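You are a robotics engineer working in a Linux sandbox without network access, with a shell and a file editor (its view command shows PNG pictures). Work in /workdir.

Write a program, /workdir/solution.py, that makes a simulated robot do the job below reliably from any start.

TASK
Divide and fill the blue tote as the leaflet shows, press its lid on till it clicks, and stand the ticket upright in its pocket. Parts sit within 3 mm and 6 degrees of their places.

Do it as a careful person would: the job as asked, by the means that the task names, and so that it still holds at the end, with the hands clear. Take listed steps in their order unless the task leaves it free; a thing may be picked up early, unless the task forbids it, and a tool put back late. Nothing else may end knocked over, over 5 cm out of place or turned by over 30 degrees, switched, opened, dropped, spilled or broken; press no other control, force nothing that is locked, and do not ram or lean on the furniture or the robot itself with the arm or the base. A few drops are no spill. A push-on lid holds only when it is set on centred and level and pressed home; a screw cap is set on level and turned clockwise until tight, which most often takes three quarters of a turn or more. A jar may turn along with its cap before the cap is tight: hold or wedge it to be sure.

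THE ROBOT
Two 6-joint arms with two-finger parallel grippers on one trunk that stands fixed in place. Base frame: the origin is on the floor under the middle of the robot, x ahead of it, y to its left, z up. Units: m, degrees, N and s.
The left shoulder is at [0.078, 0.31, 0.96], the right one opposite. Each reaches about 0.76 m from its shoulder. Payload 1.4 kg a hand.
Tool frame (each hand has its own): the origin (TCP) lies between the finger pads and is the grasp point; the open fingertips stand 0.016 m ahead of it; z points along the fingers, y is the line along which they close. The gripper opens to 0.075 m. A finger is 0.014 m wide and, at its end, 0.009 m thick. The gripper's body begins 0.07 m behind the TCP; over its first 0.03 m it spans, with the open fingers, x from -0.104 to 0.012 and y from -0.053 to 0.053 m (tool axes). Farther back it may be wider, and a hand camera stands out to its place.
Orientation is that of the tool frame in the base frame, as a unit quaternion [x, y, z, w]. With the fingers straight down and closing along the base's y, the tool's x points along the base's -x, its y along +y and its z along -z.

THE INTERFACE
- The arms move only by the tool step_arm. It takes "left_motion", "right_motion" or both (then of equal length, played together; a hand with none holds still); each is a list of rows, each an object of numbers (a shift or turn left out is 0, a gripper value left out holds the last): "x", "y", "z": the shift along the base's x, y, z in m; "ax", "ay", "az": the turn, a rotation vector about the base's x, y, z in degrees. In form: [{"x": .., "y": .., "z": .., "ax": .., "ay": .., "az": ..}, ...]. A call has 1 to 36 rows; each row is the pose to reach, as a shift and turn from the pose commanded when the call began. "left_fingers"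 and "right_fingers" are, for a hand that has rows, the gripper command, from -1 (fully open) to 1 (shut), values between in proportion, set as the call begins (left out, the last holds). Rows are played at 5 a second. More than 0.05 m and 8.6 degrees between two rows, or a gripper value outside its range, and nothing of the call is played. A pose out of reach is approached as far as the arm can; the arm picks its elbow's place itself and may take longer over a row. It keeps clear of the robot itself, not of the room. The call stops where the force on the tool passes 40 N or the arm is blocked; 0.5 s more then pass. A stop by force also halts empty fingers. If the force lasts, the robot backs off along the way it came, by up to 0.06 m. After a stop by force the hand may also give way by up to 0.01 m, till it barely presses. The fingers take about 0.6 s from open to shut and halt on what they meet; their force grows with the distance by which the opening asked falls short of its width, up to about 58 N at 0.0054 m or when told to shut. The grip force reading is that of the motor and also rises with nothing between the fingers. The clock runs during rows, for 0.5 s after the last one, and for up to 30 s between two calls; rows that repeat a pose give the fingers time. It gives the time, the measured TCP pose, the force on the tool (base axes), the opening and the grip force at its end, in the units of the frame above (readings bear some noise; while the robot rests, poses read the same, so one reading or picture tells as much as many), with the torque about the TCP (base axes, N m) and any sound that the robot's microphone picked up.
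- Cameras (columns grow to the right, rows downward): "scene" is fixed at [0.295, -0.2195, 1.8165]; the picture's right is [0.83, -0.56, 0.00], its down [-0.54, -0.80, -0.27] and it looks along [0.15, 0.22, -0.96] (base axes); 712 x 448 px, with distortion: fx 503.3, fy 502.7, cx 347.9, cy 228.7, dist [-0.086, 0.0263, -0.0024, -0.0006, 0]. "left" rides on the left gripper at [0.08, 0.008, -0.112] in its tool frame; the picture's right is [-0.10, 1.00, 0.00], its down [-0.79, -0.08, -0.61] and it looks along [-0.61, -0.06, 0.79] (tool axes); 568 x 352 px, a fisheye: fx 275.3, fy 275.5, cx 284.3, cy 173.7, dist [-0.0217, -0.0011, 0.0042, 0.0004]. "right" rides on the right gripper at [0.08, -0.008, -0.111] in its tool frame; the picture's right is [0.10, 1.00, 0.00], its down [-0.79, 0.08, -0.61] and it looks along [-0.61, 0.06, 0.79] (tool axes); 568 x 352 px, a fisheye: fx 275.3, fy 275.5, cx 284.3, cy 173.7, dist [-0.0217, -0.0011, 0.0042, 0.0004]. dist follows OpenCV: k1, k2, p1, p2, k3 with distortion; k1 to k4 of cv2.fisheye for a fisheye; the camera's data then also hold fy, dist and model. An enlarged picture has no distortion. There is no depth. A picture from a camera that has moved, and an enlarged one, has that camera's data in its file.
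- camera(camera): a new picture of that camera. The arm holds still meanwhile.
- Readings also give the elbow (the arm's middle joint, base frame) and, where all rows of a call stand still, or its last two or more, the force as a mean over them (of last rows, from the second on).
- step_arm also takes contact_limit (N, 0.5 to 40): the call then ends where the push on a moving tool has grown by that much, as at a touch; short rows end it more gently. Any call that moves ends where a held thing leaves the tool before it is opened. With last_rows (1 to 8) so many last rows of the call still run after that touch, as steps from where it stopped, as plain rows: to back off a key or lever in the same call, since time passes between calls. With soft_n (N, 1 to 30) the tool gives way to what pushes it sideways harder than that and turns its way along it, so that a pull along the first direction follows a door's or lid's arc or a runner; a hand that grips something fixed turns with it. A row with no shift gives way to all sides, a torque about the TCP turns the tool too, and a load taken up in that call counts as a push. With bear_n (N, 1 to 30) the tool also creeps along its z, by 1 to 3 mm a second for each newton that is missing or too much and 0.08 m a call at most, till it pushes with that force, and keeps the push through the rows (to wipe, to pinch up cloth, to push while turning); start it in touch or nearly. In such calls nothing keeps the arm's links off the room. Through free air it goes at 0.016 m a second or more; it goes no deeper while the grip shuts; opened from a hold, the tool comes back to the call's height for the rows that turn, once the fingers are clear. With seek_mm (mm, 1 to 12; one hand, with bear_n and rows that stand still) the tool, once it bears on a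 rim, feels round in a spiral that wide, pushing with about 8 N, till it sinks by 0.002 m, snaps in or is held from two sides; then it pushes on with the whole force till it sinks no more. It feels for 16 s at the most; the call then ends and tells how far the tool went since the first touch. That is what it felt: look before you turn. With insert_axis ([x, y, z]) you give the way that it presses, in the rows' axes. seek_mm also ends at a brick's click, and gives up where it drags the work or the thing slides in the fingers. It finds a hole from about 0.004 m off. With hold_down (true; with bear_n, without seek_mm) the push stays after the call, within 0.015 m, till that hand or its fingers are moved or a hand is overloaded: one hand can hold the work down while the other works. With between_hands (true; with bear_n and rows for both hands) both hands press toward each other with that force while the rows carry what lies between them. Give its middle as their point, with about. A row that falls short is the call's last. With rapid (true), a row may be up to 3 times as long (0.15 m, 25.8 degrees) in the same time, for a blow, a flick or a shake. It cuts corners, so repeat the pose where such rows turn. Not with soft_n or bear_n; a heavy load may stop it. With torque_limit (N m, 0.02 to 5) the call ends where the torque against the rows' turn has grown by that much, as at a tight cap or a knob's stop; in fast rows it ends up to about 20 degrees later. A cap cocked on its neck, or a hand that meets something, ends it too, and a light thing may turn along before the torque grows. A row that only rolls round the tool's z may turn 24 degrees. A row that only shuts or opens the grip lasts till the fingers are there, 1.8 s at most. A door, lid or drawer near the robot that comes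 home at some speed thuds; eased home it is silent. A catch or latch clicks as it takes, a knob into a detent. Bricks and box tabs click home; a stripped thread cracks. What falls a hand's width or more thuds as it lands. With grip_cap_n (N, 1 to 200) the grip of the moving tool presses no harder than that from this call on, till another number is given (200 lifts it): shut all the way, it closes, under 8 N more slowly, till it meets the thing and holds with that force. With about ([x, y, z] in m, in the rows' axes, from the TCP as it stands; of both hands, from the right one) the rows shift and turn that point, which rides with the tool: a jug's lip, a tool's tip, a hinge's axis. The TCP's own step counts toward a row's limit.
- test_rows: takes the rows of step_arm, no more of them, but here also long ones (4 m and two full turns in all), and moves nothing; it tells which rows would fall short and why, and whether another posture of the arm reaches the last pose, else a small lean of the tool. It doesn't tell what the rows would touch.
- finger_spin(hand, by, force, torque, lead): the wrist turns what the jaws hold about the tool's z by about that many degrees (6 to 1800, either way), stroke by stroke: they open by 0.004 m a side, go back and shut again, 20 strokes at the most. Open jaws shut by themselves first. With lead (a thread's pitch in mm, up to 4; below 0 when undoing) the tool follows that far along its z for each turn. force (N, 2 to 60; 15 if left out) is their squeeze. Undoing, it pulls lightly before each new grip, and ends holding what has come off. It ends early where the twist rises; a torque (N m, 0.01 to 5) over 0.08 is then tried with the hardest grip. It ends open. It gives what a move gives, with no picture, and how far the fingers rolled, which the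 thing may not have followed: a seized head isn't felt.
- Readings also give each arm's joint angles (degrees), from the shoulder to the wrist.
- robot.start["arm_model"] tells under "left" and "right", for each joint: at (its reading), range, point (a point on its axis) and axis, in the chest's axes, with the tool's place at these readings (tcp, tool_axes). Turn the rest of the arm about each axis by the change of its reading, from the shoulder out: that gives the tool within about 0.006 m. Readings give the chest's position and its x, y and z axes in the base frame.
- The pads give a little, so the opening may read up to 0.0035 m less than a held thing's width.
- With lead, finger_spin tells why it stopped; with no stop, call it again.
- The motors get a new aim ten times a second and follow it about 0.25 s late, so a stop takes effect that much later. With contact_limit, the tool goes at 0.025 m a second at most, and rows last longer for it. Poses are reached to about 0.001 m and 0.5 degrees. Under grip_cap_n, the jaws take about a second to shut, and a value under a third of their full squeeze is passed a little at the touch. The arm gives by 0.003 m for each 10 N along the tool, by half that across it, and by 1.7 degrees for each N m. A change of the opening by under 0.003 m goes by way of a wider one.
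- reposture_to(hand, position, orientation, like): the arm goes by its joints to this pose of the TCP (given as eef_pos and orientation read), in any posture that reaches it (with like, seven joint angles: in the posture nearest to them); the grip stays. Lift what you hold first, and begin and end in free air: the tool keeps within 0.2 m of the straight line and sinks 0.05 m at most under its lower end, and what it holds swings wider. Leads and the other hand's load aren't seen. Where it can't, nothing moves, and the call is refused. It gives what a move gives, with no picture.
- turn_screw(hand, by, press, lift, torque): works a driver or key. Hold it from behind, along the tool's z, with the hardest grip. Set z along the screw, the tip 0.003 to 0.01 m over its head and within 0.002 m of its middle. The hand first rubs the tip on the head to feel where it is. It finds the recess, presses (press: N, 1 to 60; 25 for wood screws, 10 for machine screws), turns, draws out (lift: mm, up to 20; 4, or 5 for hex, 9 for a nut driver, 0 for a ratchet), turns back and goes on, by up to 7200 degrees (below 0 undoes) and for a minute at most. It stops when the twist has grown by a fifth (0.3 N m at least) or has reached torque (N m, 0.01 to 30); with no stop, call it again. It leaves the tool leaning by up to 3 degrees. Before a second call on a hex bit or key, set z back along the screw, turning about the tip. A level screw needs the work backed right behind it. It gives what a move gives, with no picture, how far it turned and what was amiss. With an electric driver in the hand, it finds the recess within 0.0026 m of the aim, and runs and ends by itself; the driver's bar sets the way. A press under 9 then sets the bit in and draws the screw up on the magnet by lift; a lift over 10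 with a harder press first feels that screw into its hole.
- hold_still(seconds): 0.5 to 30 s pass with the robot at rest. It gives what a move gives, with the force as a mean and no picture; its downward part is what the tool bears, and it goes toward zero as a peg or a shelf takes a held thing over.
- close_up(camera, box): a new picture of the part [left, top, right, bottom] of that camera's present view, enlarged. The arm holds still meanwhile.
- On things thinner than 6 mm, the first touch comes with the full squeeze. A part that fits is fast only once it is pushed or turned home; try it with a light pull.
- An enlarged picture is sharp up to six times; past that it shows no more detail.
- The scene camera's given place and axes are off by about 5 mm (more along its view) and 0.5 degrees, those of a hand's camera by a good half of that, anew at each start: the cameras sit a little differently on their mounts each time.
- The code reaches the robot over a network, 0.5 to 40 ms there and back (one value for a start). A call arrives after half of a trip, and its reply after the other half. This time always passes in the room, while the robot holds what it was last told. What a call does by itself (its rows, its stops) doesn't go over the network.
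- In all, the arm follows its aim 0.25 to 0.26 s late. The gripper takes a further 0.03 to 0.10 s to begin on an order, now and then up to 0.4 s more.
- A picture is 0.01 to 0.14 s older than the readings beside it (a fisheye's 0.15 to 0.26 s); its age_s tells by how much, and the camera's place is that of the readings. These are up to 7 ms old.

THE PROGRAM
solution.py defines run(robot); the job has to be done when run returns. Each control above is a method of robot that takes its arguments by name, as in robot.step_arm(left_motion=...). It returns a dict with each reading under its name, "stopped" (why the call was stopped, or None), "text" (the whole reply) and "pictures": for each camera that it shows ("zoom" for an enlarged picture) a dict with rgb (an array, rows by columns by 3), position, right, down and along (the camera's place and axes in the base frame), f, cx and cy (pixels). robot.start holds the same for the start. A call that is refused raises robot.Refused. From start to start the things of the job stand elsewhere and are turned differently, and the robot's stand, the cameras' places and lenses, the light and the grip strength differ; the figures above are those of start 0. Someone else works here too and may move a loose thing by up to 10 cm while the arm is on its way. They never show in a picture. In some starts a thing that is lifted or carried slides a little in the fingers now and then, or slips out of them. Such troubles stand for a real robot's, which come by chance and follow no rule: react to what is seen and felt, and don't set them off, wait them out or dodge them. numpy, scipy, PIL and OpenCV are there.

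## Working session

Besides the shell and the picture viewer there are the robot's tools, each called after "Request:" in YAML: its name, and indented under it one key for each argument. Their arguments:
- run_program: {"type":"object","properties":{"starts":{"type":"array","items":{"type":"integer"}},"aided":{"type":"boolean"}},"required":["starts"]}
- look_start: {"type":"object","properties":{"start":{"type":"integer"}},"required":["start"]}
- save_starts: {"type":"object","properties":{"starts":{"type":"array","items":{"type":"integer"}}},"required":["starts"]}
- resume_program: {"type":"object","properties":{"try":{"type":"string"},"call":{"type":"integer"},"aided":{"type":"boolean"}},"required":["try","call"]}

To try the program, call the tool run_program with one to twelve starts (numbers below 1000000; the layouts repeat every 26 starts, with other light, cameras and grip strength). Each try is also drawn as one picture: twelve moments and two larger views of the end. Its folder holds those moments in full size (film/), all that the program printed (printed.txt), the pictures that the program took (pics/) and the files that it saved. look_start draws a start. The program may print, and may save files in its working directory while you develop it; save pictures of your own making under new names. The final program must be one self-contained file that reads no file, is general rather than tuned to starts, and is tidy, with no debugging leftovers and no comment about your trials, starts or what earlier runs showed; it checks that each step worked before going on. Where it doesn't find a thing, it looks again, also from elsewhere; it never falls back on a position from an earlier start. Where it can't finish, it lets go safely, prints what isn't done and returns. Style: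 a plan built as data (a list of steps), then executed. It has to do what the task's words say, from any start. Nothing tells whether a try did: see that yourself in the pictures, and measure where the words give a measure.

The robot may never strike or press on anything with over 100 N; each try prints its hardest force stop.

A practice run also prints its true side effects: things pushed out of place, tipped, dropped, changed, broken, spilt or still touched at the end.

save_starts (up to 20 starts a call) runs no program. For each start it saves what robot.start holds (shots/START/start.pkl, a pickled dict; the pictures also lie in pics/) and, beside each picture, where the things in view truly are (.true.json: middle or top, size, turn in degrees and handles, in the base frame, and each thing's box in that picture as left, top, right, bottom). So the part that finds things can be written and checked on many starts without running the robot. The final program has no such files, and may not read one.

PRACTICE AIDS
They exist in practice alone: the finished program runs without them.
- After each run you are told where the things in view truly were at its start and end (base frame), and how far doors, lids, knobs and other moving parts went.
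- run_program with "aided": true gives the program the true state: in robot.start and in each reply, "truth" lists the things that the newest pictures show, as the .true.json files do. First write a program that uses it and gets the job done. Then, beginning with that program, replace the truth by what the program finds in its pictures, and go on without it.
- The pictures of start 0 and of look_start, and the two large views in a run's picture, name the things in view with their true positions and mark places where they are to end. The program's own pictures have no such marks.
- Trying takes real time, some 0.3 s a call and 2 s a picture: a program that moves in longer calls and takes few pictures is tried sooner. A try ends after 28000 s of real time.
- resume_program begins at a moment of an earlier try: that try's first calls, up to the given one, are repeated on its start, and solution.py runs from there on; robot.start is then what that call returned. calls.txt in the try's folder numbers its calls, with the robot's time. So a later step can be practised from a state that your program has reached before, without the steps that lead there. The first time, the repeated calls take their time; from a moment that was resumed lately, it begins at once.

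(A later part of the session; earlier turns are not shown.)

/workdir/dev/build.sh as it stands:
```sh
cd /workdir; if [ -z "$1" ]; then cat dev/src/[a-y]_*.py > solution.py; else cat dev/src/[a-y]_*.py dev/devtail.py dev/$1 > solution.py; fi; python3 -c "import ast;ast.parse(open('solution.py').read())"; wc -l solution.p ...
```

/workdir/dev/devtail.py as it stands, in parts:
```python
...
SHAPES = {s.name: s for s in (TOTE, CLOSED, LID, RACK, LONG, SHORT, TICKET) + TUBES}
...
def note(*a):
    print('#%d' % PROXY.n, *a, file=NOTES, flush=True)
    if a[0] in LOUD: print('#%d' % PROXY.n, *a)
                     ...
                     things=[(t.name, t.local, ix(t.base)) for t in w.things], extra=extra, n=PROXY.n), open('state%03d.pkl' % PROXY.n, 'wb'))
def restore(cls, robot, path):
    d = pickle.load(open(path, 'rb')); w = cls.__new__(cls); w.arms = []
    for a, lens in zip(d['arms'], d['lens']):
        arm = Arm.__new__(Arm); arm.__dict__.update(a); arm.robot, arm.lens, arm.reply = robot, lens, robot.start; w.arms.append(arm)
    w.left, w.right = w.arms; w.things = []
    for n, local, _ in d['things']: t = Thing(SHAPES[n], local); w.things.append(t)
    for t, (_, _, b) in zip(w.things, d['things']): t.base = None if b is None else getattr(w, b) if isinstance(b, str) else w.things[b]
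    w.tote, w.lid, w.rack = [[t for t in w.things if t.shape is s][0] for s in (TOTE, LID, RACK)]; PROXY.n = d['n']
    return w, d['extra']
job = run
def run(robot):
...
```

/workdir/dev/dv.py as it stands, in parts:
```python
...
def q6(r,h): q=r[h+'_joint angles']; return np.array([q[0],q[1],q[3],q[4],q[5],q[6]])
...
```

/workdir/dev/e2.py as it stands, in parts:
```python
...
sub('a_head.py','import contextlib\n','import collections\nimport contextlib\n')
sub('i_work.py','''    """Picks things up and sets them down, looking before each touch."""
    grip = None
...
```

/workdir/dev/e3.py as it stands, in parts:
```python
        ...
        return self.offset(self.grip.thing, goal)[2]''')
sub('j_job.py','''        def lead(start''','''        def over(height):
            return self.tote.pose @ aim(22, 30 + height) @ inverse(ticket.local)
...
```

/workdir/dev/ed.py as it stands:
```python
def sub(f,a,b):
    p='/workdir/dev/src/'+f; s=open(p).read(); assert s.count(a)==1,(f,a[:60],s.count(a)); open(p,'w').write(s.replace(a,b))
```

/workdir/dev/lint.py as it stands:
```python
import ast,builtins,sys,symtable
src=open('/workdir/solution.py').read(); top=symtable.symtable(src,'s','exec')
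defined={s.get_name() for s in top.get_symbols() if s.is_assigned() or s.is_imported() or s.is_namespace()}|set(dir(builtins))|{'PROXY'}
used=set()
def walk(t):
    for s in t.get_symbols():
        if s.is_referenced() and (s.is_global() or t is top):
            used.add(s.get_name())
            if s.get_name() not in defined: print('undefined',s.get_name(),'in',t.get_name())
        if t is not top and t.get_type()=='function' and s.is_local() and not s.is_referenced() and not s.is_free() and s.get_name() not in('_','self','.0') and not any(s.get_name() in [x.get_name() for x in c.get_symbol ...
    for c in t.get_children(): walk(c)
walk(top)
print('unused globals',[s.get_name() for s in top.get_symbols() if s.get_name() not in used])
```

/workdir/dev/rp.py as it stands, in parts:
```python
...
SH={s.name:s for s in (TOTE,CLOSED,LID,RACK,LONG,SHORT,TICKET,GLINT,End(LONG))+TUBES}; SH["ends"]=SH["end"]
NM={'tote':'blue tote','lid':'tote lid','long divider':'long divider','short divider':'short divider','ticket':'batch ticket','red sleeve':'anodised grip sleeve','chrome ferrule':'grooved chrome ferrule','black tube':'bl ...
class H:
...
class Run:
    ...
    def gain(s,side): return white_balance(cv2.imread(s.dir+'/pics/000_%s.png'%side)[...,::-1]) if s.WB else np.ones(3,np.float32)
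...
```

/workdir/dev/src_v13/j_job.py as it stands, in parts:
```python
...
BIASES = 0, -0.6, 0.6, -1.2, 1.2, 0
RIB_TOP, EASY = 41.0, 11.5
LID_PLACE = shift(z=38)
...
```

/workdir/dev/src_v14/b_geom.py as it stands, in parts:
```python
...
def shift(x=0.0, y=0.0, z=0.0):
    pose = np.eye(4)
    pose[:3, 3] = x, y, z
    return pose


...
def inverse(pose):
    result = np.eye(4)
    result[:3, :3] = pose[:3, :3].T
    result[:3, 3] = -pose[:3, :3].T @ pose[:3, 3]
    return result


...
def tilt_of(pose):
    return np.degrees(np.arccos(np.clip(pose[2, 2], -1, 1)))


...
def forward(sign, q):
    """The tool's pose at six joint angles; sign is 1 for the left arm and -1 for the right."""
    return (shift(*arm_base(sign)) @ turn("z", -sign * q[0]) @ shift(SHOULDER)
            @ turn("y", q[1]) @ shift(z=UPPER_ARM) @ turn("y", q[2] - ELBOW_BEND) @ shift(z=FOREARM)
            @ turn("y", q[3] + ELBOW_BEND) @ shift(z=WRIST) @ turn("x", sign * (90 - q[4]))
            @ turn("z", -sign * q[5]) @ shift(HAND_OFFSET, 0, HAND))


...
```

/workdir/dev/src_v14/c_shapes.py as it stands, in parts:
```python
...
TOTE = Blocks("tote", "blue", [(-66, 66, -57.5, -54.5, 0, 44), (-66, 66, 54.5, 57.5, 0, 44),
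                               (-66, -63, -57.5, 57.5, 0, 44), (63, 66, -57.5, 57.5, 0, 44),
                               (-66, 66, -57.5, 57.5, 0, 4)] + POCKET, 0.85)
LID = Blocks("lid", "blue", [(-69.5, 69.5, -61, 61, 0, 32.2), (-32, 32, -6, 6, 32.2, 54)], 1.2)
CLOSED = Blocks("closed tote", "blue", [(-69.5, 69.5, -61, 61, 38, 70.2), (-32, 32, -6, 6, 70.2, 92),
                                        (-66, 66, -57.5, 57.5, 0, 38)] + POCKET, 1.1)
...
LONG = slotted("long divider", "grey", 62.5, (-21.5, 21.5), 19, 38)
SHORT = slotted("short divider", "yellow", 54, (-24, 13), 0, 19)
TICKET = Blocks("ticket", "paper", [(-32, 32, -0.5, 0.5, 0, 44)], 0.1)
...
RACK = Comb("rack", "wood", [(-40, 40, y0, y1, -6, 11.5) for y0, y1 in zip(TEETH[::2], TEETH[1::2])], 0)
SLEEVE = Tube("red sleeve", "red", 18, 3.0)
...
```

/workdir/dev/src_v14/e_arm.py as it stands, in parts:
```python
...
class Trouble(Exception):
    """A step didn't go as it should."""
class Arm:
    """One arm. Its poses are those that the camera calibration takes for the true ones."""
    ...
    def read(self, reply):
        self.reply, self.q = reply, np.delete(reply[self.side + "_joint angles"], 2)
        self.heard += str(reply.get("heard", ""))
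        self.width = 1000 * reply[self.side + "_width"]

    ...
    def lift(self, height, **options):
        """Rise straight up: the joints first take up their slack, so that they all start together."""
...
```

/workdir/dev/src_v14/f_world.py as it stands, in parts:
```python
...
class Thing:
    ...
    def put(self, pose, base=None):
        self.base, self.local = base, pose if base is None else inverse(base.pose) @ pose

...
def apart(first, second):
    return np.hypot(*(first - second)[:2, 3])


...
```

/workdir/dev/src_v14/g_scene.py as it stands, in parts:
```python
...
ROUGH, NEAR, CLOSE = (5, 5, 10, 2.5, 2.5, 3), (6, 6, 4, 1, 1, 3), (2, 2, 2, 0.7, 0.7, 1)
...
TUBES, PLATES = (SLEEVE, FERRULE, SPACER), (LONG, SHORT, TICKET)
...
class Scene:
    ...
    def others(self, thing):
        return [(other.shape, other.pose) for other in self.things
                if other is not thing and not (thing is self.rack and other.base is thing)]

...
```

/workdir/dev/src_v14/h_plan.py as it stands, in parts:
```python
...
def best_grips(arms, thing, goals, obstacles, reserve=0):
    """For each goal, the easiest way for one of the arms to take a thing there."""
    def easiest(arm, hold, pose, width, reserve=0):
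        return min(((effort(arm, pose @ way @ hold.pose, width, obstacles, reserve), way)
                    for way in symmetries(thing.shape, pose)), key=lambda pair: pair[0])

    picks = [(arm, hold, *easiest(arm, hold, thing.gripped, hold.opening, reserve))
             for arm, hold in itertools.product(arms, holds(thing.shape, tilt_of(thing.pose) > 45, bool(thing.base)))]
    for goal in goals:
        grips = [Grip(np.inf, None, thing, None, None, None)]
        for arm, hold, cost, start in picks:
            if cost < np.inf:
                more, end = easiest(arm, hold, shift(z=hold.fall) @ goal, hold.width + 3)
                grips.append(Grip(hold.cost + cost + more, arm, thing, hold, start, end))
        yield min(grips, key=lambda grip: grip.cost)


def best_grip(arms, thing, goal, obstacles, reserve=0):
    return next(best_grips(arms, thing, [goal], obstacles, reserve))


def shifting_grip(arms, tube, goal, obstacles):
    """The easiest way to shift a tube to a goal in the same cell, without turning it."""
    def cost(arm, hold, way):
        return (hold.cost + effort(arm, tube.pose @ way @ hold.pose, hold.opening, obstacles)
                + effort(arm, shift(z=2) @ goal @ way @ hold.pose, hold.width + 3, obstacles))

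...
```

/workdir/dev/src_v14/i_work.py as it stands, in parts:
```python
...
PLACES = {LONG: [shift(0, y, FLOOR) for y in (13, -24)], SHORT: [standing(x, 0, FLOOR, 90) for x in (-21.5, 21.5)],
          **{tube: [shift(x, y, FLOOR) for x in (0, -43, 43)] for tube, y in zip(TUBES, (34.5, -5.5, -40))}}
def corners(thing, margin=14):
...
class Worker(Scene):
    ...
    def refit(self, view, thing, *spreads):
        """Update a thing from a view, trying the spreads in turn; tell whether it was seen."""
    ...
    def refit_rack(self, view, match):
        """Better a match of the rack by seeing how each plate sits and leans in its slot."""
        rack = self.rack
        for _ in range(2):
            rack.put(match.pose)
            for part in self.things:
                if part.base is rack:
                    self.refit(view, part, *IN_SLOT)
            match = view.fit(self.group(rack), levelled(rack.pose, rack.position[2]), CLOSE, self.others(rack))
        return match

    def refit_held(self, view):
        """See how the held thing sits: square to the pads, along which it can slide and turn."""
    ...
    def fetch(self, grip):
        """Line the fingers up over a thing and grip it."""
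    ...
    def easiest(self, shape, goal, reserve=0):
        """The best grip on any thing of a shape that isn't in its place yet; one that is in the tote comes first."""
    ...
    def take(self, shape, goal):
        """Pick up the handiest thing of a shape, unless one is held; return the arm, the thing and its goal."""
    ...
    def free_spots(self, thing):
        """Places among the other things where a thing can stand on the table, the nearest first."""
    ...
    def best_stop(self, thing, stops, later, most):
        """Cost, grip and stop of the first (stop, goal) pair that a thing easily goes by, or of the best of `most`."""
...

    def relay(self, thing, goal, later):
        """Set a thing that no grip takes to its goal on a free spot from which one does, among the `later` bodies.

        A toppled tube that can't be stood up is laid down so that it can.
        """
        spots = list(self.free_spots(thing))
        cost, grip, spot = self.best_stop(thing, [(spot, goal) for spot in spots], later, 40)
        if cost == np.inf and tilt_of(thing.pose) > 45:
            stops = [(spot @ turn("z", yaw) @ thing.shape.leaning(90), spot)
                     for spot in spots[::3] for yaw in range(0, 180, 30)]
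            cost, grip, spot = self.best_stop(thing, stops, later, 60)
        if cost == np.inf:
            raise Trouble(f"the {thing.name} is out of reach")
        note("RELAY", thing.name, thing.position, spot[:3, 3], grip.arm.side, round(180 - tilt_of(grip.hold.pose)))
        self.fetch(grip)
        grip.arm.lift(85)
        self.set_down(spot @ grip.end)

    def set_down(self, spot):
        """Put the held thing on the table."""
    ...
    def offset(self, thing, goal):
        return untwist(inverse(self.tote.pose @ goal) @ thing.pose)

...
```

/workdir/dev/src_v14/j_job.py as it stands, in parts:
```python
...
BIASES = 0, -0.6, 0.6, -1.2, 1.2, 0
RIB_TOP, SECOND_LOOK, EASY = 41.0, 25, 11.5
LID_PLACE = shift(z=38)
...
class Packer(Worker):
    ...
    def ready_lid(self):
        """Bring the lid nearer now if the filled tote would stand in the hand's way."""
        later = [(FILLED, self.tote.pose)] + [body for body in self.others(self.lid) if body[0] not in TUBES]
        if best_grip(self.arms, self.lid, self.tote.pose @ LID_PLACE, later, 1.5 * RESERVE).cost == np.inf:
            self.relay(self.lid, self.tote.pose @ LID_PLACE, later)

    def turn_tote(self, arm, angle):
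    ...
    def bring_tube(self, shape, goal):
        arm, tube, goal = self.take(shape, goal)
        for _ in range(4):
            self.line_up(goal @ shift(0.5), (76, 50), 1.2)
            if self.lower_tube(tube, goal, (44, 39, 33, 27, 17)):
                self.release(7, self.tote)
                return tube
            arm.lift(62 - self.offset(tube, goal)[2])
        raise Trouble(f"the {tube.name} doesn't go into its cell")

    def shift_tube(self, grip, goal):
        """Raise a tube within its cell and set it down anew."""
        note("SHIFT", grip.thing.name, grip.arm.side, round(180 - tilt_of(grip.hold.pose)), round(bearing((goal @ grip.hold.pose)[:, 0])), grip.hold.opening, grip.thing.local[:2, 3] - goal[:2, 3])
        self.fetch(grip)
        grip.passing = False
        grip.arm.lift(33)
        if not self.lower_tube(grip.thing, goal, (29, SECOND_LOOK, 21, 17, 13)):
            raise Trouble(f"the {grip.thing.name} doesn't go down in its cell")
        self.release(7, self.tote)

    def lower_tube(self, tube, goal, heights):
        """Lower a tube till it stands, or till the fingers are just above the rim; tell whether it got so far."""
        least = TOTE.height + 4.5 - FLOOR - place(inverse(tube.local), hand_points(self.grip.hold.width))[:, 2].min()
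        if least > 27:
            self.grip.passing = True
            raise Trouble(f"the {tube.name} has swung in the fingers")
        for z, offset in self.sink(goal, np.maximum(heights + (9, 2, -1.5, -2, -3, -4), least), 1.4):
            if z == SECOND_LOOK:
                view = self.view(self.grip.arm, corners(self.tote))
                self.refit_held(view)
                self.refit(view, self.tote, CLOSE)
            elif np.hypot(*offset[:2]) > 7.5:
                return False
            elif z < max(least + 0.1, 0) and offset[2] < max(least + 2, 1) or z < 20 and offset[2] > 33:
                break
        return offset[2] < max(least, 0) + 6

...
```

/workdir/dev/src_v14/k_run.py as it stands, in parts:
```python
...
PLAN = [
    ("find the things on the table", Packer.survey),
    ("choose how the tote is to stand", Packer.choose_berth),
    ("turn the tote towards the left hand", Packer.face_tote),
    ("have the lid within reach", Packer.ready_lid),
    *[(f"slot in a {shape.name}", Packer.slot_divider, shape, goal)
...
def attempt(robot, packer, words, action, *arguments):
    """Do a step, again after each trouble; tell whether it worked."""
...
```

View /tmp/m.png

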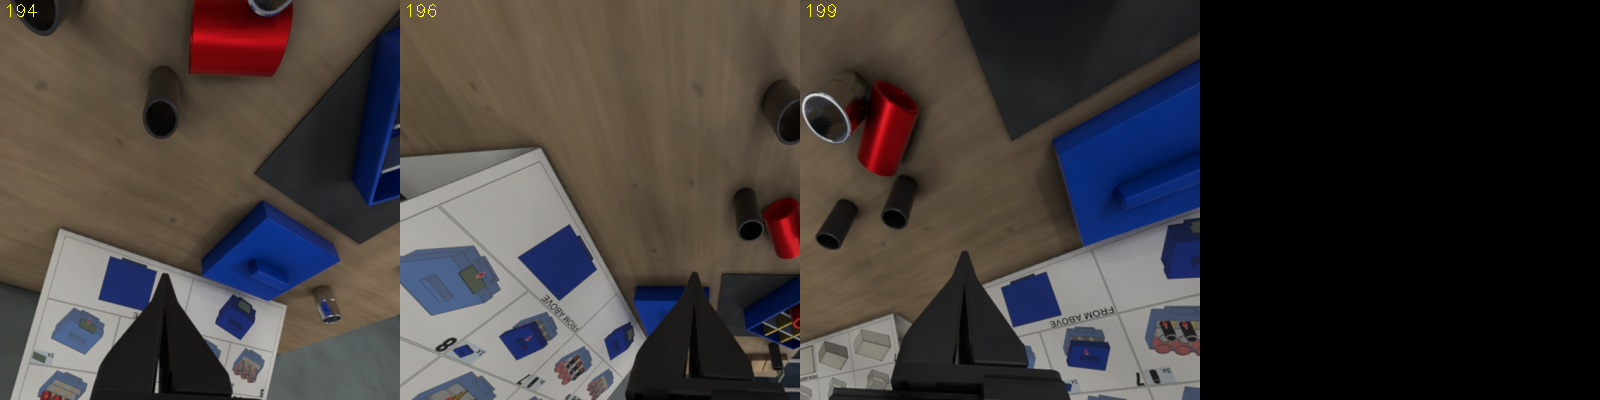

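```bash
cd /workdir/dev; python3 - <<'EOF'
from ed import sub
sub('j_job.py','RIB_TOP, SECOND_LOOK, EASY = 41.0, 25, 11.5','RIB_TOP, EASY = 41.0, 11.5')
sub('j_job.py','if self.lower_tube(tube, goal, (44, 39, 33, 27, 17)):','if self.lower_tube(tube, goal, (44, 39, 33, 27, 17), 1.4):')
sub('j_job.py','(29, SECOND_LOOK, 21, 17, 13)):','(30, 26, 22, 18, 15, 12), 0.4):')
sub('j_job.py','''    def lower_tube(self, tube, goal, heights):
''','''    def lower_tube(self, tube, goal, heights, ahead):
''')
sub('j_job.py','''least), 1.4):
            if z == SECOND_LOOK:
                view = self.view(self.grip.arm, corners(self.tote))
                self.refit_held(view)
                self.refit(view, self.tote, CLOSE)
            elif np.hypot(*offset[:2]) > 7.5:
                return False
            elif z < max(least + 0.1, 0) and offset[2] < max(least + 2, 1) or z < 20 and offset[2] > 33:
                break
''','''least), ahead):
            if np.hypot(*offset[:2]) > 7.5:
                return False
            down = z < max(least + 0.1, 0) and offset[2] < max(least + 2, 1)
            if down and np.hypot(offset[0] - ahead, offset[1]) < 1.2 or z < 20 and offset[2] > 33:
                break
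''')
sub('i_work.py','''            for _ in range(2):
                if grip.cost == np.inf and shape in TUBES + (LID,):
                    self.relay(grip.thing, self.tote.pose @ goal, self.others(grip.thing))
                    grip = self.easiest(shape, goal)
''','''            for _ in range(4 * (shape not in PLATES)):
                if grip.cost < np.inf or not (self.relay(grip.thing, goal) or self.make_room(grip.thing)):
                    break
                grip = self.easiest(shape, goal)
''')
sub('i_work.py','''    def relay(self, thing, goal, later):
        """Set a thing that no grip takes to its goal on a free spot from which one does, among the `later` bodies.

        A toppled tube that can't be stood up is laid down so that it can.
        """
        spots = list(self.free_spots(thing))
        cost, grip, spot = self.best_stop(thing, [(spot, goal) for spot in spots], later, 40)
''','''    def relay(self, thing, goal, later=(), away_from=()):
        """Set a thing on a free spot from which a grip takes it to its goal, the `later` bodies being there too.

        A toppled tube that can't be stood up is laid down so that it can. Tell whether a way was found.
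        """
        spots = [spot for spot in self.free_spots(thing) if all(apart(spot, pose) > 130 for pose in away_from)]
        later = later or self.others(thing)
        cost, grip, spot = self.best_stop(thing, [(spot, self.tote.pose @ goal) for spot in spots], later, 40)
''')
sub('i_work.py','''        if cost == np.inf:
            raise Trouble(f"the {thing.name} is out of reach")
        note("RELAY", thing.name, thing.position, spot[:3, 3], grip.arm.side, round(180 - tilt_of(grip.hold.pose)))
        self.fetch(grip)
        grip.arm.lift(85)
        self.set_down(spot @ grip.end)
''','''        if cost < np.inf:
            note("RELAY", thing.name, thing.position, spot[:3, 3], grip.arm.side, round(180 - tilt_of(grip.hold.pose)))
            self.fetch(grip)
            grip.arm.lift(85)
            self.set_down(spot @ grip.end)
        return cost < np.inf

    def make_room(self, thing):
        """Move the nearest tube away from a thing that the hands can't get at; tell whether there was one."""
        middle = thing.pose @ shift(z=30)
        tubes = [tube for tube in self.things if tube.shape in TUBES and tube is not thing and tube.base is None]
        return any(self.relay(tube, PLACES[tube.shape][0], away_from=[middle])
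                   for tube in sorted(tubes, key=lambda tube: apart(tube.pose, middle))
                   if apart(tube.pose, middle) < thing.shape.span + 90)
''')
sub('j_job.py','''            self.relay(self.lid, self.tote.pose @ LID_PLACE, later)
''','''            self.relay(self.lid, LID_PLACE, later)
''')
EOF
grep -n "relay(" src/*; grep -n -B3 -A6 "def ready_lid" src/j_job.py; ls ../runs/050_start214 ../runs/050_start214/pics | head -20; sed -n 195,203p ../runs/050_start214/calls.txt; cat x17.py
```

```text
src/i_work.py:214:                if grip.cost < np.inf or not (self.relay(grip.thing, goal) or self.make_room(grip.thing)):
src/i_work.py:286:    def relay(self, thing, goal, later=(), away_from=()):
src/i_work.py:309:        return any(self.relay(tube, PLACES[tube.shape][0], away_from=[middle])
src/j_job.py:61:            self.relay(self.lid, LID_PLACE, later)
54-            self.turn_tote(self.left, angle)
55-        raise Trouble("the tote doesn't turn")
56-
57:    def ready_lid(self):
58-        """Bring the lid nearer now if the filled tote would stand in the hand's way."""
59-        later = [(FILLED, self.tote.pose)] + [body for body in self.others(self.lid) if body[0] not in TUBES]
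60-        if best_grip(self.arms, self.lid, self.tote.pose @ LID_PLACE, later, 1.5 * RESERVE).cost == np.inf:
61-            self.relay(self.lid, LID_PLACE, later)
62-
63-    def turn_tote(self, arm, angle):
../runs/050_start214:
calls.txt
film
film.png
log.pkl
notes.txt
pics
printed.txt
solution.py

../runs/050_start214/pics:
000_left.json
000_left.png
000_right.json
000_right.png
000_scene.json
000_scene.png
004_zoom.json
004_zoom.png
005_zoom.json
195 476.2 s step_arm
196 476.2 s close_up
197 484.5 s step_arm
198 486.2 s step_arm
199 486.2 s close_up
200 512.7 s step_arm
LOUD=('FOUND','RELAY','DROP','FEW','DRAW')
def main(robot):
    del PLAN[8:]
    job(robot)
```

```bash
cd /workdir/dev; cat > mkstate.py <<'EOF'
from rp import *
import json
R=Run(sys.argv[1]); n=int(sys.argv[2]); name=sys.argv[3]; pose=None
F=[f for f in R.fits if f['n']<=n]
last=max(k for k in R.calls if k<=n); rep=R.calls[last]
arms=[];lens=[]
for side,sg in (('left',1),('right',-1)):
    f=[f for f in F if f['view']['side']==side][-1]; q=q6(rep,side)
    arms.append(dict(side=side,sign=sg,offset=f['offset'],heard='',gain=R.gain(side),q=q,width=rep[side+'_width']*1e3,aim=forward(sg,q),mount=f['mount'],nominal_mount=f['mount'],target=forward(sg,q+f['offset'])))
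    lens.append(json.load(open(R.dir+'/pics/000_%s.json'%side)))
c=[f for f in F if f['name']==name and f['n']==F[-1]['n']]; f=max(c,key=lambda f:f['score']*min(1,f['points']/150))
T=[p for s,p in f['others'] if s=='tote'][0]; K=[p for s,p in f['others'] if s=='rack'][0]; names=[s for s,p in f['others']]
things=[]
for s,p in f['others']:
    if s not in('tote','lid') and apart(p,T)<75: things.append((s,inverse(T)@p,names.index('tote')))
    elif s in('ticket','long divider','short divider'): things.append((s,inverse(K)@p,names.index('rack')))
    else: things.append((s,p,None))
things.append((name,f['pose']@f['group'][0][1],None)); print(things[-1][1],f['score'],names,lens[0].keys())
pickle.dump(dict(arms=arms,lens=lens,things=things,extra=None,n=n),open('/workdir/dev/state.pkl','wb'))
EOF
python3 mkstate.py 050_start214 199 'red sleeve'
cat > xd.py <<'EOF'
LOUD=('FOUND','RELAY','DROP','FEW','SHIFT')
def main(robot):
    w,_=restore(Packer,robot,'/workdir/dev/state.pkl'); w.grip,w.faint,w.lanes,w.berth,w.rack_home=None,collections.Counter(),itertools.cycle((200,130,270)),w.tote.pose,w.rack.pose
    for t in w.things: t.in_place=t.base is w.tote
    for step in PLAN[10:17]:
        if not attempt(robot,w,*step): break
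EOF
sh build.sh xd.py; python3 - <<'EOF'
from p1 import *
import time
exec(open('devtail.py').read().split('def restore')[1].split('job = run')[0].join(['def restore','']))
class P: n=0
PROXY=P(); SHAPES={s.name: s for s in (TOTE, CLOSED, LID, RACK, LONG, SHORT, TICKET) + TUBES}
class Rb: start={}
w,_=restore(Packer,Rb(),'state.pkl'); w.berth=w.tote.pose; w.grip=None
for t in w.things: t.in_place=t.base is w.tote
w.fetch=lambda g: setattr(w,'grip',g); Arm.lift=lambda *a:None
def sd(spot): print('set',w.grip.thing.name,w.grip.thing.position,'->',spot[:3,3],round(tilt_of(spot)),w.grip.arm.side); w.grip.thing.put(spot); w.grip=None
w.set_down=sd; t=time.time(); a,th,g=w.take(SLEEVE,PLACES[SLEEVE][2]); print(a.side,w.grip.cost,time.time()-t)
EOF
```

```text
[[  -0.01   -0.9    -0.45  457.52]
 [   0.01   -0.45    0.9  -137.38]
 [  -1.      0.      0.01  753.92]
 [   0.      0.      0.      1.  ]] 0.6205476160788985 ['tote', 'lid', 'rack', 'short divider', 'short divider', 'long divider', 'long divider', 'ticket', 'red sleeve', 'red sleeve', 'black tube', 'chrome ferrule', 'black tube', 'chrome ferrule', 'black tube', 'chrome ferrule'] dict_keys(['position', 'right', 'down', 'along', 'f', 'cx', 'cy', 'fy', 'dist', 'model', 'age_s'])
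1896 solution.py
set chrome ferrule [ 410.67 -118.18  740.  ] -> [ 381.06 -224.48  740.  ] 0 right
set red sleeve [ 457.52 -137.38  753.92] -> [ 382.7  -120.76  758.  ] 90 right
right 7.007916172972196 54.97138953208923
```

Request:
resume_program:
  try: "050_start214"
  call: 198
  aided: true

```text
start 214: the program ran to its end; ended at 974 s after 276 calls; force stops 0; side effects: pt sleeve2 is still touched; picture: runs/051_start214/film.png
truly, at the start (base frame, m): blue tote middle [0.388, 0.071, 0.765], turned 92.0 degrees; long divider middle [0.378, 0.329, 0.765], turned -85.0 degrees; short divider middle [0.453, 0.335, 0.765], turned -85.0 degrees; long divider middle [0.416, 0.332, 0.765], turned -85.0 degrees; short divider middle [0.491, 0.339, 0.765], turned -85.0 degrees; blacked spacer tube middle [0.373, 0.231, 0.77], turned -172.0 degrees; blacked spacer tube middle [0.499, -0.127, 0.77], turned 80.0 degrees; blacked spacer tube middle [0.485, -0.208, 0.77], turned 168.0 degrees; grooved chrome ferrule middle [0.417, -0.107, 0.77], turned 13.0 degrees; grooved chrome ferrule middle [0.37, -0.294, 0.77], turned -103.0 degrees; grooved chrome ferrule middle [0.61, 0.253, 0.77], turned -61.0 degrees; anodised grip sleeve middle [0.395, -0.237, 0.77], turned 15.0 degrees; anodised grip sleeve middle [0.624, -0.056, 0.77], turned -34.0 degrees; anodised grip sleeve middle [0.357, -0.101, 0.77], turned 100.0 degrees; batch ticket middle [0.34, 0.326, 0.768], turned -85.0 degrees; tote lid middle [0.594, 0.09, 0.767], turned -90.0 degrees
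truly, at the end (base frame, m): blue tote middle [0.382, 0.084, 0.765], turned 143.0 degrees; long divider middle [0.375, 0.074, 0.767], turned 143.0 degrees; short divider middle [0.406, 0.072, 0.776], turned -109.0 degrees; long divider middle [0.4, 0.106, 0.767], turned 157.0 degrees; short divider middle [0.366, 0.087, 0.795], turned -123.0 degrees; blacked spacer tube middle [0.441, 0.22, 0.77], turned -167.0 degrees; blacked spacer tube middle [0.499, -0.127, 0.77], turned 80.0 degrees; blacked spacer tube middle [0.485, -0.208, 0.77], turned 168.0 degrees; grooved chrome ferrule middle [0.393, -0.212, 0.77], turned -1.0 degrees; grooved chrome ferrule middle [0.37, -0.294, 0.77], turned -103.0 degrees; grooved chrome ferrule middle [0.61, 0.253, 0.77], turned -61.0 degrees; anodised grip sleeve middle [0.366, 0.042, 0.794], turned 66.0 degrees; anodised grip sleeve middle [0.62, -0.055, 0.77], turned -49.0 degrees; anodised grip sleeve middle [0.322, 0.079, 0.832], turned 128.0 degrees; batch ticket middle [0.337, 0.325, 0.768], turned -85.0 degrees; tote lid middle [0.594, 0.09, 0.767], turned -90.0 degrees
#199 RELAY chrome ferrule [ 410.7 -118.2  740. ] [ 381.1 -224.5  740. ] right 22
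#213 RELAY red sleeve [ 457.5 -137.4  753.9] [ 419.4 -168.2  758. ] right 105
#219 FOUND red sleeve [ 349.4 -109.9  740. ] [-108.1   27.5  -13.9] 0 [(0.8, 164)]
Trouble while trying to stand a red sleeve in its cell: the red sleeve wasn't where it had been
Trouble while trying to stand a red sleeve in its cell: the red sleeve doesn't go into its cell
Trouble while trying to stand a red sleeve in its cell: the red sleeve doesn't go into its cell
Trouble while trying to stand a red sleeve in its cell: the red sleeve doesn't go into its cell
Trouble while trying to stand a red sleeve in its cell: the red sleeve doesn't go into its cell
Trouble while trying to stand a red sleeve in its cell: the red sleeve doesn't go into its cell
Trouble while trying to stand a red sleeve in its cell: the red sleeve doesn't go into its cell
calls 475 time 974.5
```

```bash
cd /workdir/dev; ls; wc -l src/*; python3 lint.py | grep -v "unused local"; cat build.sh; cat final.py
```

```text
006_start18.pkl
006_start2.pkl
009_start14.pkl
a.py
a10.py
a11.py
a12.py
a13.py
a14.py
a15.py
a16.py
a2.py
a3.py
a4.py
a5.py
a6.py
a7.py
a8.py
a9.py
b1.py
berths.pkl
build.sh
cases.py
chk.py
core.py
d1.py
d2.py
devtail.py
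dv.py
e1.py
e2.py
e3.py
ed.py
final.py
final_v1.py
k0.py
lay.py
leaf.py
lint.py
mkstate.py
mont.py
p1.py
p10.py
p11.py
p2.py
p3.py
p4.py
p5.py
p6.py
p7.py
p8.py
p9.py
plot.py
r1.py
r2.py
r3.py
r4.py
r5.py
r6.py
r7.py
r8.py
r9.py
rp.py
s1.py
s2.py
s3.py
s4.py
s5.py
src
src_v1
src_v10
src_v11
src_v12
src_v13
src_v14
src_v2
src_v3
src_v4
src_v5
src_v6
src_v7
src_v8
src_v9
state.pkl
t1.py
t10.py
t11.py
t12.py
t13.py
t14.py
t15.py
t16.py
t17.py
t2.py
t20.py
t21.py
t22.py
t23.py
t24.py
t25.py
t26.py
t27.py
t3.py
t30.py
t31.py
t32.py
t33.py
t4.py
t40.py
t41.py
t42.py
t43.py
t44.py
t45.py
t46.py
t47.py
t48.py
t49.py
t5.py
t50.py
t51.py
t52.py
t53.py
t54.py
t55.py
t6.py
t60.py
t61.py
t62.py
t63.py
t64.py
t65.py
t66.py
t67.py
t68.py
t69.py
t7.py
t70.py
t71.py
t72.py
t73.py
t74.py
t75.py
t76.py
t77.py
t78.py
t79.py
t8.py
t80.py
t81.py
t82.py
t9.py
toteviews.pkl
v0.py
why.py
x1.py
x10.py
x11.py
x12.py
x13.py
x14.py
x15.py
x16.py
x17.py
x2.py
x3.py
x4.py
x5.py
x6.py
x7.py
x8.py
x9.py
xa.py
xb.py
xbase.py
xc.py
xd.py
   15 src/a_head.py
   93 src/b_geom.py
  182 src/c_shapes.py
  276 src/d_vision.py
  176 src/e_arm.py
   90 src/f_world.py
  154 src/g_scene.py
  115 src/h_plan.py
  392 src/i_work.py
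  299 src/j_job.py
   44 src/k_run.py
 1836 total
unused globals ['save', 'job']
cd /workdir; if [ -z "$1" ]; then cat dev/src/[a-y]_*.py > solution.py; else cat dev/src/[a-y]_*.py dev/devtail.py dev/$1 > solution.py; fi; python3 -c "import ast;ast.parse(open('solution.py').read())"; wc -l solution.py
import glob,re,ast
text=''.join(open(p).read() for p in sorted(glob.glob('/workdir/dev/src/[a-y]_*.py')))
text=''.join(l for l in text.splitlines(True) if not re.match(r'\s*note\(',l))
text=re.sub(r'\n{4,}','\n\n\n',text).rstrip()+'\n'
ast.parse(text); assert 'note(' not in text
open('/workdir/solution.py','w').write(text); print(text.count('\n'),'lines; longest',max(map(len,text.split('\n'))))
```

```bash
cd /workdir/dev; cat src/j_job.py; cat src/k_run.py
```

```text
# ---------------------------------------------------------------- the steps of the job

BIASES = 0, -0.6, 0.6, -1.2, 1.2, 0
RIB_TOP, EASY = 41.0, 11.5
LID_PLACE = shift(z=38)
TICKET_PLACE = shift(0, -64, FLOOR)


def cornered(end, x, z, lean=8, roll=4.5):
    """The ticket at its pocket, with the lower corner at that end down at `x` and `z`."""
    return standing(end * x, -66.5, z, -1.3 * end) @ turn("x", lean) @ turn("y", roll * end) @ shift(-32 * end)


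class Packer(Worker):
    """Each step does its part of the job and checks it, or raises Trouble."""

    def choose_berth(self):
        """Settle how the tote is to stand, on its spot or just beside it, so that the hands can put everything in."""
        arm, home = self.left, self.tote.position
        ticket = next(part for part in self.things if part.shape is TICKET)
        racks = [self.rack.pose] + self.drawn_racks()[-2:]
        moves = [(0, 0), (arm.radial(home), -25), (bearing(home), 30)]
        rim = [place(turn("z", angle), [88, 0, 25]) for angle in range(0, 360, 10)]

        def berth(move, yaw):
            return standing(*place(standing(*home, move[0]), [move[1], 0, 0]), arm.radial(home) + yaw)

        @functools.cache
        def cost(move, yaw):
            pose = berth(move, yaw)
            return 20 / np.clip(clearance(place(pose, rim), self.others(self.tote)), 2, 15) + np.minimum([
                min(self.short_cost(rack, pose) + (rack is not racks[0]) for rack in racks),
                best_grip([arm], ticket, pose @ cornered(self.far_end(pose), 28, 20), [(CLOSED, pose)], RESERVE).cost,
                best_grip(self.arms, Thing(LID, pose @ LID_PLACE), pose @ LID_PLACE, []).cost / 2], 15).sum()

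        def bother(move, yaw):
            turning = wrap(arm.radial(home) + yaw - bearing(self.tote.pose[:, 0]))
            return abs(move[1]) / 40 + abs(turning) / 180 + abs(wrap(2 * yaw)) / 100

        least, yaws = np.inf, [side + yaw for side in (0, 180) for yaw in range(-20, 21, 5)]
        for move, yaw in sorted(itertools.product(moves, yaws), key=lambda way: bother(*way)):
            if bother(move, yaw) + EASY < least:
                total = bother(move, yaw) + max(cost(move, yaw - 5), cost(move, yaw + 5), EASY)
                least, self.berth = (total, berth(move, yaw)) if total < least else (least, self.berth)

    def face_tote(self):
        note("YAW", bearing(self.tote.pose[:, 0]), bearing(self.berth[:, 0]))
        for _ in range(5):
            angle = wrap(bearing(self.berth[:, 0]) - bearing(self.tote.pose[:, 0]))
            if abs(angle) < 6 and apart(self.tote.pose, self.berth) < 15:
                return
            self.turn_tote(self.left, angle)
        raise Trouble("the tote doesn't turn")

    def ready_lid(self):
        """Bring the lid nearer now if the filled tote would stand in the hand's way."""
        later = [(FILLED, self.tote.pose)] + [body for body in self.others(self.lid) if body[0] not in TUBES]
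        if best_grip(self.arms, self.lid, self.tote.pose @ LID_PLACE, later, 1.5 * RESERVE).cost == np.inf:
            self.relay(self.lid, LID_PLACE, later)

    def turn_tote(self, arm, angle):
        """Take the tote by its wall to its berth, and turn it as far towards the angle as the wrist goes."""
        tote = self.tote

        def sweep(hold):
            poses = [standing(*self.berth[:2, 3], tote.position[2], bearing(tote.pose[:, 0]) + part) @ hold.pose
                     for part in np.linspace(0, angle, int(abs(angle) / 6) + 2)]
            return list(itertools.takewhile(lambda pose: effort(arm, pose, hold.opening, [], 12) < np.inf, poses))

        def worth(hold):
            return len(sweep(hold)) - effort(arm, tote.pose @ hold.pose, hold.opening, self.others(tote))

        hold = max(holds(TOTE), key=worth)
        self.fetch(Grip(0, arm, tote, hold, np.eye(4), np.eye(4)))
        poses = sweep(hold)
        arm.lift(20)
        arm.move(shift(z=24) @ poses[0], step=15)
        arm.play([arm.joints(shift(z=24) @ pose) for pose in poses])
        arm.move(shift(z=-3) @ poses[-1], step=9, rest=2)
        self.release(14)
        if not self.refit(self.view(arm, corners(tote)), tote, ROUGH):
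            self.find(arm, tote)

    def inspect(self, view, thing, goal, spread):
        """Look at a thing that was put into the tote; return whether it is seen, and its offset from its goal."""
        thing.put(self.tote.pose @ goal, self.tote)
        thing.tries += 1
        self.refit(view, self.tote, NEAR)
        seen = self.refit(view, thing, spread)
        note("PLACED", thing.name, seen, place(inverse(self.tote.pose), thing.position), self.offset(thing, goal))
        return seen, self.offset(thing, goal)

    def slot_divider(self, shape, goal):
        """Where a divider comes down on the ribs, the height of that touch tells how low it hangs in the fingers."""
        arm, thing, goal = self.take(shape, goal)
        aside = 0.0
        for bias in BIASES:
            height = self.slide_in(goal @ shift(z=RIB_TOP - FLOOR), bias, aside)
            stray = self.offset(thing, goal)[1]
            if height > -6:
                thing.put(shift(z=np.clip(height, -1.5, 1.5) - height) @ thing.pose, arm)
            elif abs(stray) < 3:
                height = self.lower(goal, [(0, aside, z) for z in (20, 15, 10, 5, -1, -3)])
                if height < 16.5:
                    break
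            aside = np.clip(aside - 0.7 * stray * (abs(stray) > 1.2), -7, 7)
            arm.lift(54 - self.offset(thing, goal)[2])
        else:
            raise Trouble(f"the {thing.name} doesn't go into its slots")
        if height > 1.5:
            self.lower(goal, [(0, aside, -4 - min(height, 5))])
        self.release(8, self.tote)
        for view in self.circle(arm, self.tote.position, [(40, 15, 290)]):
            seen, offset = self.inspect(view, thing, goal, (0.7, 1.5, 5, 2, 4, 1.5))
            if thing.tries < 3 and (not seen or any(abs(offset[1:]) > (4, 5, 8, 4, 4))):
                raise Trouble(f"the {thing.name} isn't home in its slots")
        thing.put(self.tote.pose @ goal, self.tote)
        thing.in_place = True

    def stand_tube(self, shape, goal):
        """Stand a tube in a cell, unless one is there already, and see that it is on its place."""
        there = [thing for thing in self.things if thing.shape is shape and thing.base is self.tote
                 and apart(thing.pose, self.tote.pose @ goal) < 12]
        tube = there[0] if there else self.bring_tube(shape, goal)
        tube.in_place = False
        while (off := self.measure_tube(tube, goal)) > min(2.2 + 0.2 * tube.tries, 3):
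            grip = shifting_grip(self.arms, tube, self.tote.pose @ goal, self.others(tube))
            if grip.cost == np.inf or tube.tries > 5:
                print(f"A {tube.name} stays {off:.1f} mm off its place.")
                break
            self.shift_tube(grip, goal @ grip.end)
        tube.put(self.tote.pose @ goal, self.tote)
        tube.in_place = True

    def bring_tube(self, shape, goal):
        arm, tube, goal = self.take(shape, goal)
        for _ in range(4):
            self.line_up(goal @ shift(0.5), (76, 50), 1.2)
            if self.lower_tube(tube, goal, (44, 39, 33, 27, 17), 1.4):
                self.release(7, self.tote)
                return tube
            arm.lift(62 - self.offset(tube, goal)[2])
        raise Trouble(f"the {tube.name} doesn't go into its cell")

    def shift_tube(self, grip, goal):
        """Raise a tube within its cell and set it down anew."""
        note("SHIFT", grip.thing.name, grip.arm.side, round(180 - tilt_of(grip.hold.pose)), round(bearing((goal @ grip.hold.pose)[:, 0])), grip.hold.opening, grip.thing.local[:2, 3] - goal[:2, 3])
        self.fetch(grip)
        grip.passing = False
        grip.arm.lift(33)
        if not self.lower_tube(grip.thing, goal, (30, 26, 22, 18, 15, 12), 0.4):
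            raise Trouble(f"the {grip.thing.name} doesn't go down in its cell")
        self.release(7, self.tote)

    def lower_tube(self, tube, goal, heights, ahead):
        """Lower a tube till it stands, or till the fingers are just above the rim; tell whether it got so far."""
        least = TOTE.height + 4.5 - FLOOR - place(inverse(tube.local), hand_points(self.grip.hold.width))[:, 2].min()
        if least > 27:
            self.grip.passing = True
            raise Trouble(f"the {tube.name} has swung in the fingers")
        for z, offset in self.sink(goal, np.maximum(heights + (9, 2, -1.5, -2, -3, -4), least), ahead):
            if np.hypot(*offset[:2]) > 7.5:
                return False
            down = z < max(least + 0.1, 0) and offset[2] < max(least + 2, 1)
            if down and np.hypot(offset[0] - ahead, offset[1]) < 1.2 or z < 20 and offset[2] > 33:
                break
        return offset[2] < max(least, 0) + 6

    def measure_tube(self, tube, goal):
        """How far a tube stands off its place, within the play of its cell; the camera sees it a little too near."""
        arm = min(self.arms, key=lambda arm: apart(arm.pose, self.tote.pose))
        if arm.pose[2, 3] > 930:
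            self.circle(arm, self.tote.position, ALL_ROUND[:1])
        seen, offset = self.inspect(self.view(arm, corners(self.tote)), tube, goal, (3, 3, 0.5, 0.3, 0.3, 0.01))
        if not seen and tube.tries < 3:
            self.find(arm, tube)
            raise Trouble(f"the {tube.name} isn't seen standing in its cell")
        play = np.array([20 - tube.shape.radius, 2])
        stray = np.clip(offset[:2] - 0.9 * (inverse(self.tote.pose) @ arm.pose)[:2, 0], -play, play)
        tube.put(self.tote.pose @ goal @ shift(*stray), self.tote)
        return np.hypot(*stray)

    def clicked(self):
        return any("snap" in arm.heard for arm in self.arms)

    def close_tote(self):
        if not self.lid.in_place:
            self.set_lid()
        if not self.clicked():
            self.press_lid()
        if not self.clicked():
            self.lid.in_place = False
            raise Trouble("the lid didn't click")
        self.tote.shape = CLOSED
        self.things = [thing for thing in self.things if thing.base is not self.tote and thing is not self.lid]

    def set_lid(self):
        arm, lid, goal = self.take(LID, LID_PLACE)
        for _ in range(5):
            self.line_up(goal, (50, 35), 1.2)
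            for z, offset in self.sink(goal, (30, 25, 20, 15, 11, 9, 6, 3, 0, -2, -3, -4)):
                if z == 15:
                    self.refit(self.view(arm, corners(self.tote)), self.tote, CLOSE)
                if z < 0 and offset[2] < 2.5 and np.hypot(*offset[:2]) < 2.5:
                    self.release(20)
                    lid.in_place = True
                    return
                if offset[2] > z + 12:
                    break
            arm.lift(45 - offset[2])
        raise Trouble("the lid doesn't go over the rim")

    def press_lid(self):
        """Press ever harder on the middle of the handle, with the fingers shut, till the lid snaps."""
        def touching(arm, tilt, z=0):
            return shift(*place(self.lid.pose, [0, 0, 54 + z])) @ tip_at(0, 0, 0, arm.radial(self.lid.position), tilt)

        arm, tilt = min(itertools.product(self.arms, (10, 20, 30, 40)),
                        key=lambda way: effort(way[0], touching(*way), 0, [], 2 * RESERVE) + way[1] / 25)
        handle = functools.partial(touching, arm, tilt)
        self.call(arm)
        self.hover(arm, self.lid, handle, (40, 15), 1.5, width=0)
        arm.move(handle(), step=5, rest=2)
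        for depth in range(30, 140, 12):
            clicked = self.clicked()
            arm.play([arm.pressing(handle(), depth)] * 3)
            note("press", depth, (arm.pose - handle())[:3, 3], arm.reply[arm.side + "_ft_force"])
            if clicked or arm.reply[arm.side + "_ft_force"][2] > 30:
                break
        arm.play([arm.joints(handle())] * 2)
        arm.lift(60)

    def far_end(self, tote):
        """1 if the pocket's +x end is the one farther from the left shoulder, else -1."""
        return np.sign(np.cos(np.radians(bearing(tote[:, 0]) - self.left.radial(tote[:, 3]))))

    def pocket_ticket(self):
        """The ticket is held by its edges and leans outward, so that the fingers pass the lid.

        One corner goes in through the pocket's open front and follows its back to the end, till the other drops in.
        The wrist is pitched against the drag, which would drive that corner down and wedge it.
        """
        end = self.far_end(self.tote.pose)
        arm, ticket, _ = self.take(TICKET, cornered(end, 28, 20))

        def bottom():
            return place(inverse(self.tote.pose) @ ticket.pose, [[32, 0, 0], [-32, 0, 0]])

        def aim(x, z, righted=0):
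            lean = np.degrees(np.arctan((6 - ticket.local[0, 3]) / 29)) + spare
            return cornered(end, x, z, np.clip(lean, 6, 13) - 1.5 * righted, 4.5 - 3 * righted) @ self.grip.end

        def over(height):
            return self.tote.pose @ aim(22, 30 + height) @ inverse(ticket.local)

        def lead(start, goal, swing, pitch=0.0):
            self.guide([aim(*point) for point in np.linspace(start, goal, 4)[1:]], -end * arm.sign * swing, pitch)
            note("go", goal, bottom().ravel(), untwist(inverse(self.tote.pose) @ ticket.pose @ inverse(self.grip.end))[3:], arm.reply[arm.side + "_ft_force"])

        for spare in 2, 4, 0.5, 3:
            self.hover(arm, self.tote, over, (50, 0), 1.5, rise=55)
            note("go", untwist(ticket.local))
            lead((22, 30), (22, 17), 0)
            lead((22, 17), (22, 17), 1.7)
            pitch = -1.0
            for x in range(30, 50, 2):
                lead((x - 3, 15), (x, 15), 1.5, pitch)
                if max(end * bottom()[:, 0]) > 33.5:
                    break
                pitch = np.clip(pitch + 0.8 * (arm.joints(arm.target) - arm.q)[1:4].sum(), -7, 0)
                note("pitch", round(pitch, 1))
            lead((x, 15, 0), (35, 9, 1), 1.0, pitch / 3)
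            self.refit(self.view(arm, corners(self.tote)), self.tote, NEAR)
            note("go", True, bottom().ravel())
            if bottom()[:, 2].max() < 18.5 and bottom()[:, 1].mean() > -66:
                break
            arm.lift(30)
        else:
            raise Trouble("the ticket doesn't go into the pocket")
        self.release(20, self.tote)
        ticket.in_place = True

    def check_ticket(self):
        """Look at the pocket's front to see whether the ticket stands in it and hides the blue wall."""
        ticket = next(thing for thing in self.things if thing.shape is TICKET)
        face = [[(x, 0, z) for x in range(-24, 25, 6) for z in (24, 30, 36)]]
        inward = np.sign(wrap(bearing(self.tote.pose[:, 1]) - self.left.radial(self.tote.position)))
        for swing, tilt in (60, 15), (45, 25), (75, 5):
            for view in self.circle(self.left, place(self.tote.pose, [0, -50, 20]), [(inward * swing, tilt, 270)], 100):
                ticket.put(self.tote.pose @ TICKET_PLACE, self.tote)
                seen = self.refit(view, self.tote, NEAR) and self.refit(view, ticket, (1, 1.5, 4, 5, 2, 1))
                offset = self.offset(ticket, TICKET_PLACE)
                blue = likeness("blue", view.sample(view.rgb, view.project(place(ticket.pose, face))[0])).mean()
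                note("PLACED", "ticket", seen, offset, blue)
                if seen and blue < 0.4 and offset[2] < 5.5 and np.abs(offset[3:]).max() < 6:
                    return
        raise Trouble("the ticket isn't seen upright in its pocket")


# ---------------------------------------------------------------- the plan and its execution

TRIES = 7
PLAN = [
    ("find the things on the table", Packer.survey),
    ("choose how the tote is to stand", Packer.choose_berth),
    ("turn the tote towards the left hand", Packer.face_tote),
    ("have the lid within reach", Packer.ready_lid),
    *[(f"slot in a {shape.name}", Packer.slot_divider, shape, goal)
      for shape in (LONG, SHORT) for goal in PLACES[shape]],
    *[(words.format(shape.name), Packer.stand_tube, shape, goal) for shape in TUBES
      for words in ("stand a {} in its cell", "see that a {} has kept its place") for goal in PLACES[shape]],
    ("press the lid on till it clicks", Packer.close_tote),
    ("stand the ticket in its pocket", Packer.pocket_ticket),
    ("see that the ticket stands upright", Packer.check_ticket),
]


def attempt(robot, packer, words, action, *arguments):
    """Do a step, again after each trouble; tell whether it worked."""
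    packer.faint.clear()
    for count in range(TRIES):
        try:
            if count:
                packer.recover(afresh=count == 3)
            action(packer, *arguments)
            return True
        except (Trouble, robot.Refused, ValueError, cv2.error) as trouble:
            note("trouble", trouble)
            print(f"Trouble while trying to {words}: {trouble}")
    return False


def run(robot):
    packer = Packer(robot)
    done = len(list(itertools.takewhile(lambda step: attempt(robot, packer, *step), PLAN)))
    clear = attempt(robot, packer, "take the hands away", Packer.withdraw)
    undone = list(dict.fromkeys(step[0] for step in PLAN[done:])) + ["take the hands away"] * (not clear)
    if undone:
        print("Not done: " + "; ".join(undone))
    else:
        print("The tote is filled and shut, and the ticket stands in its pocket.")
```

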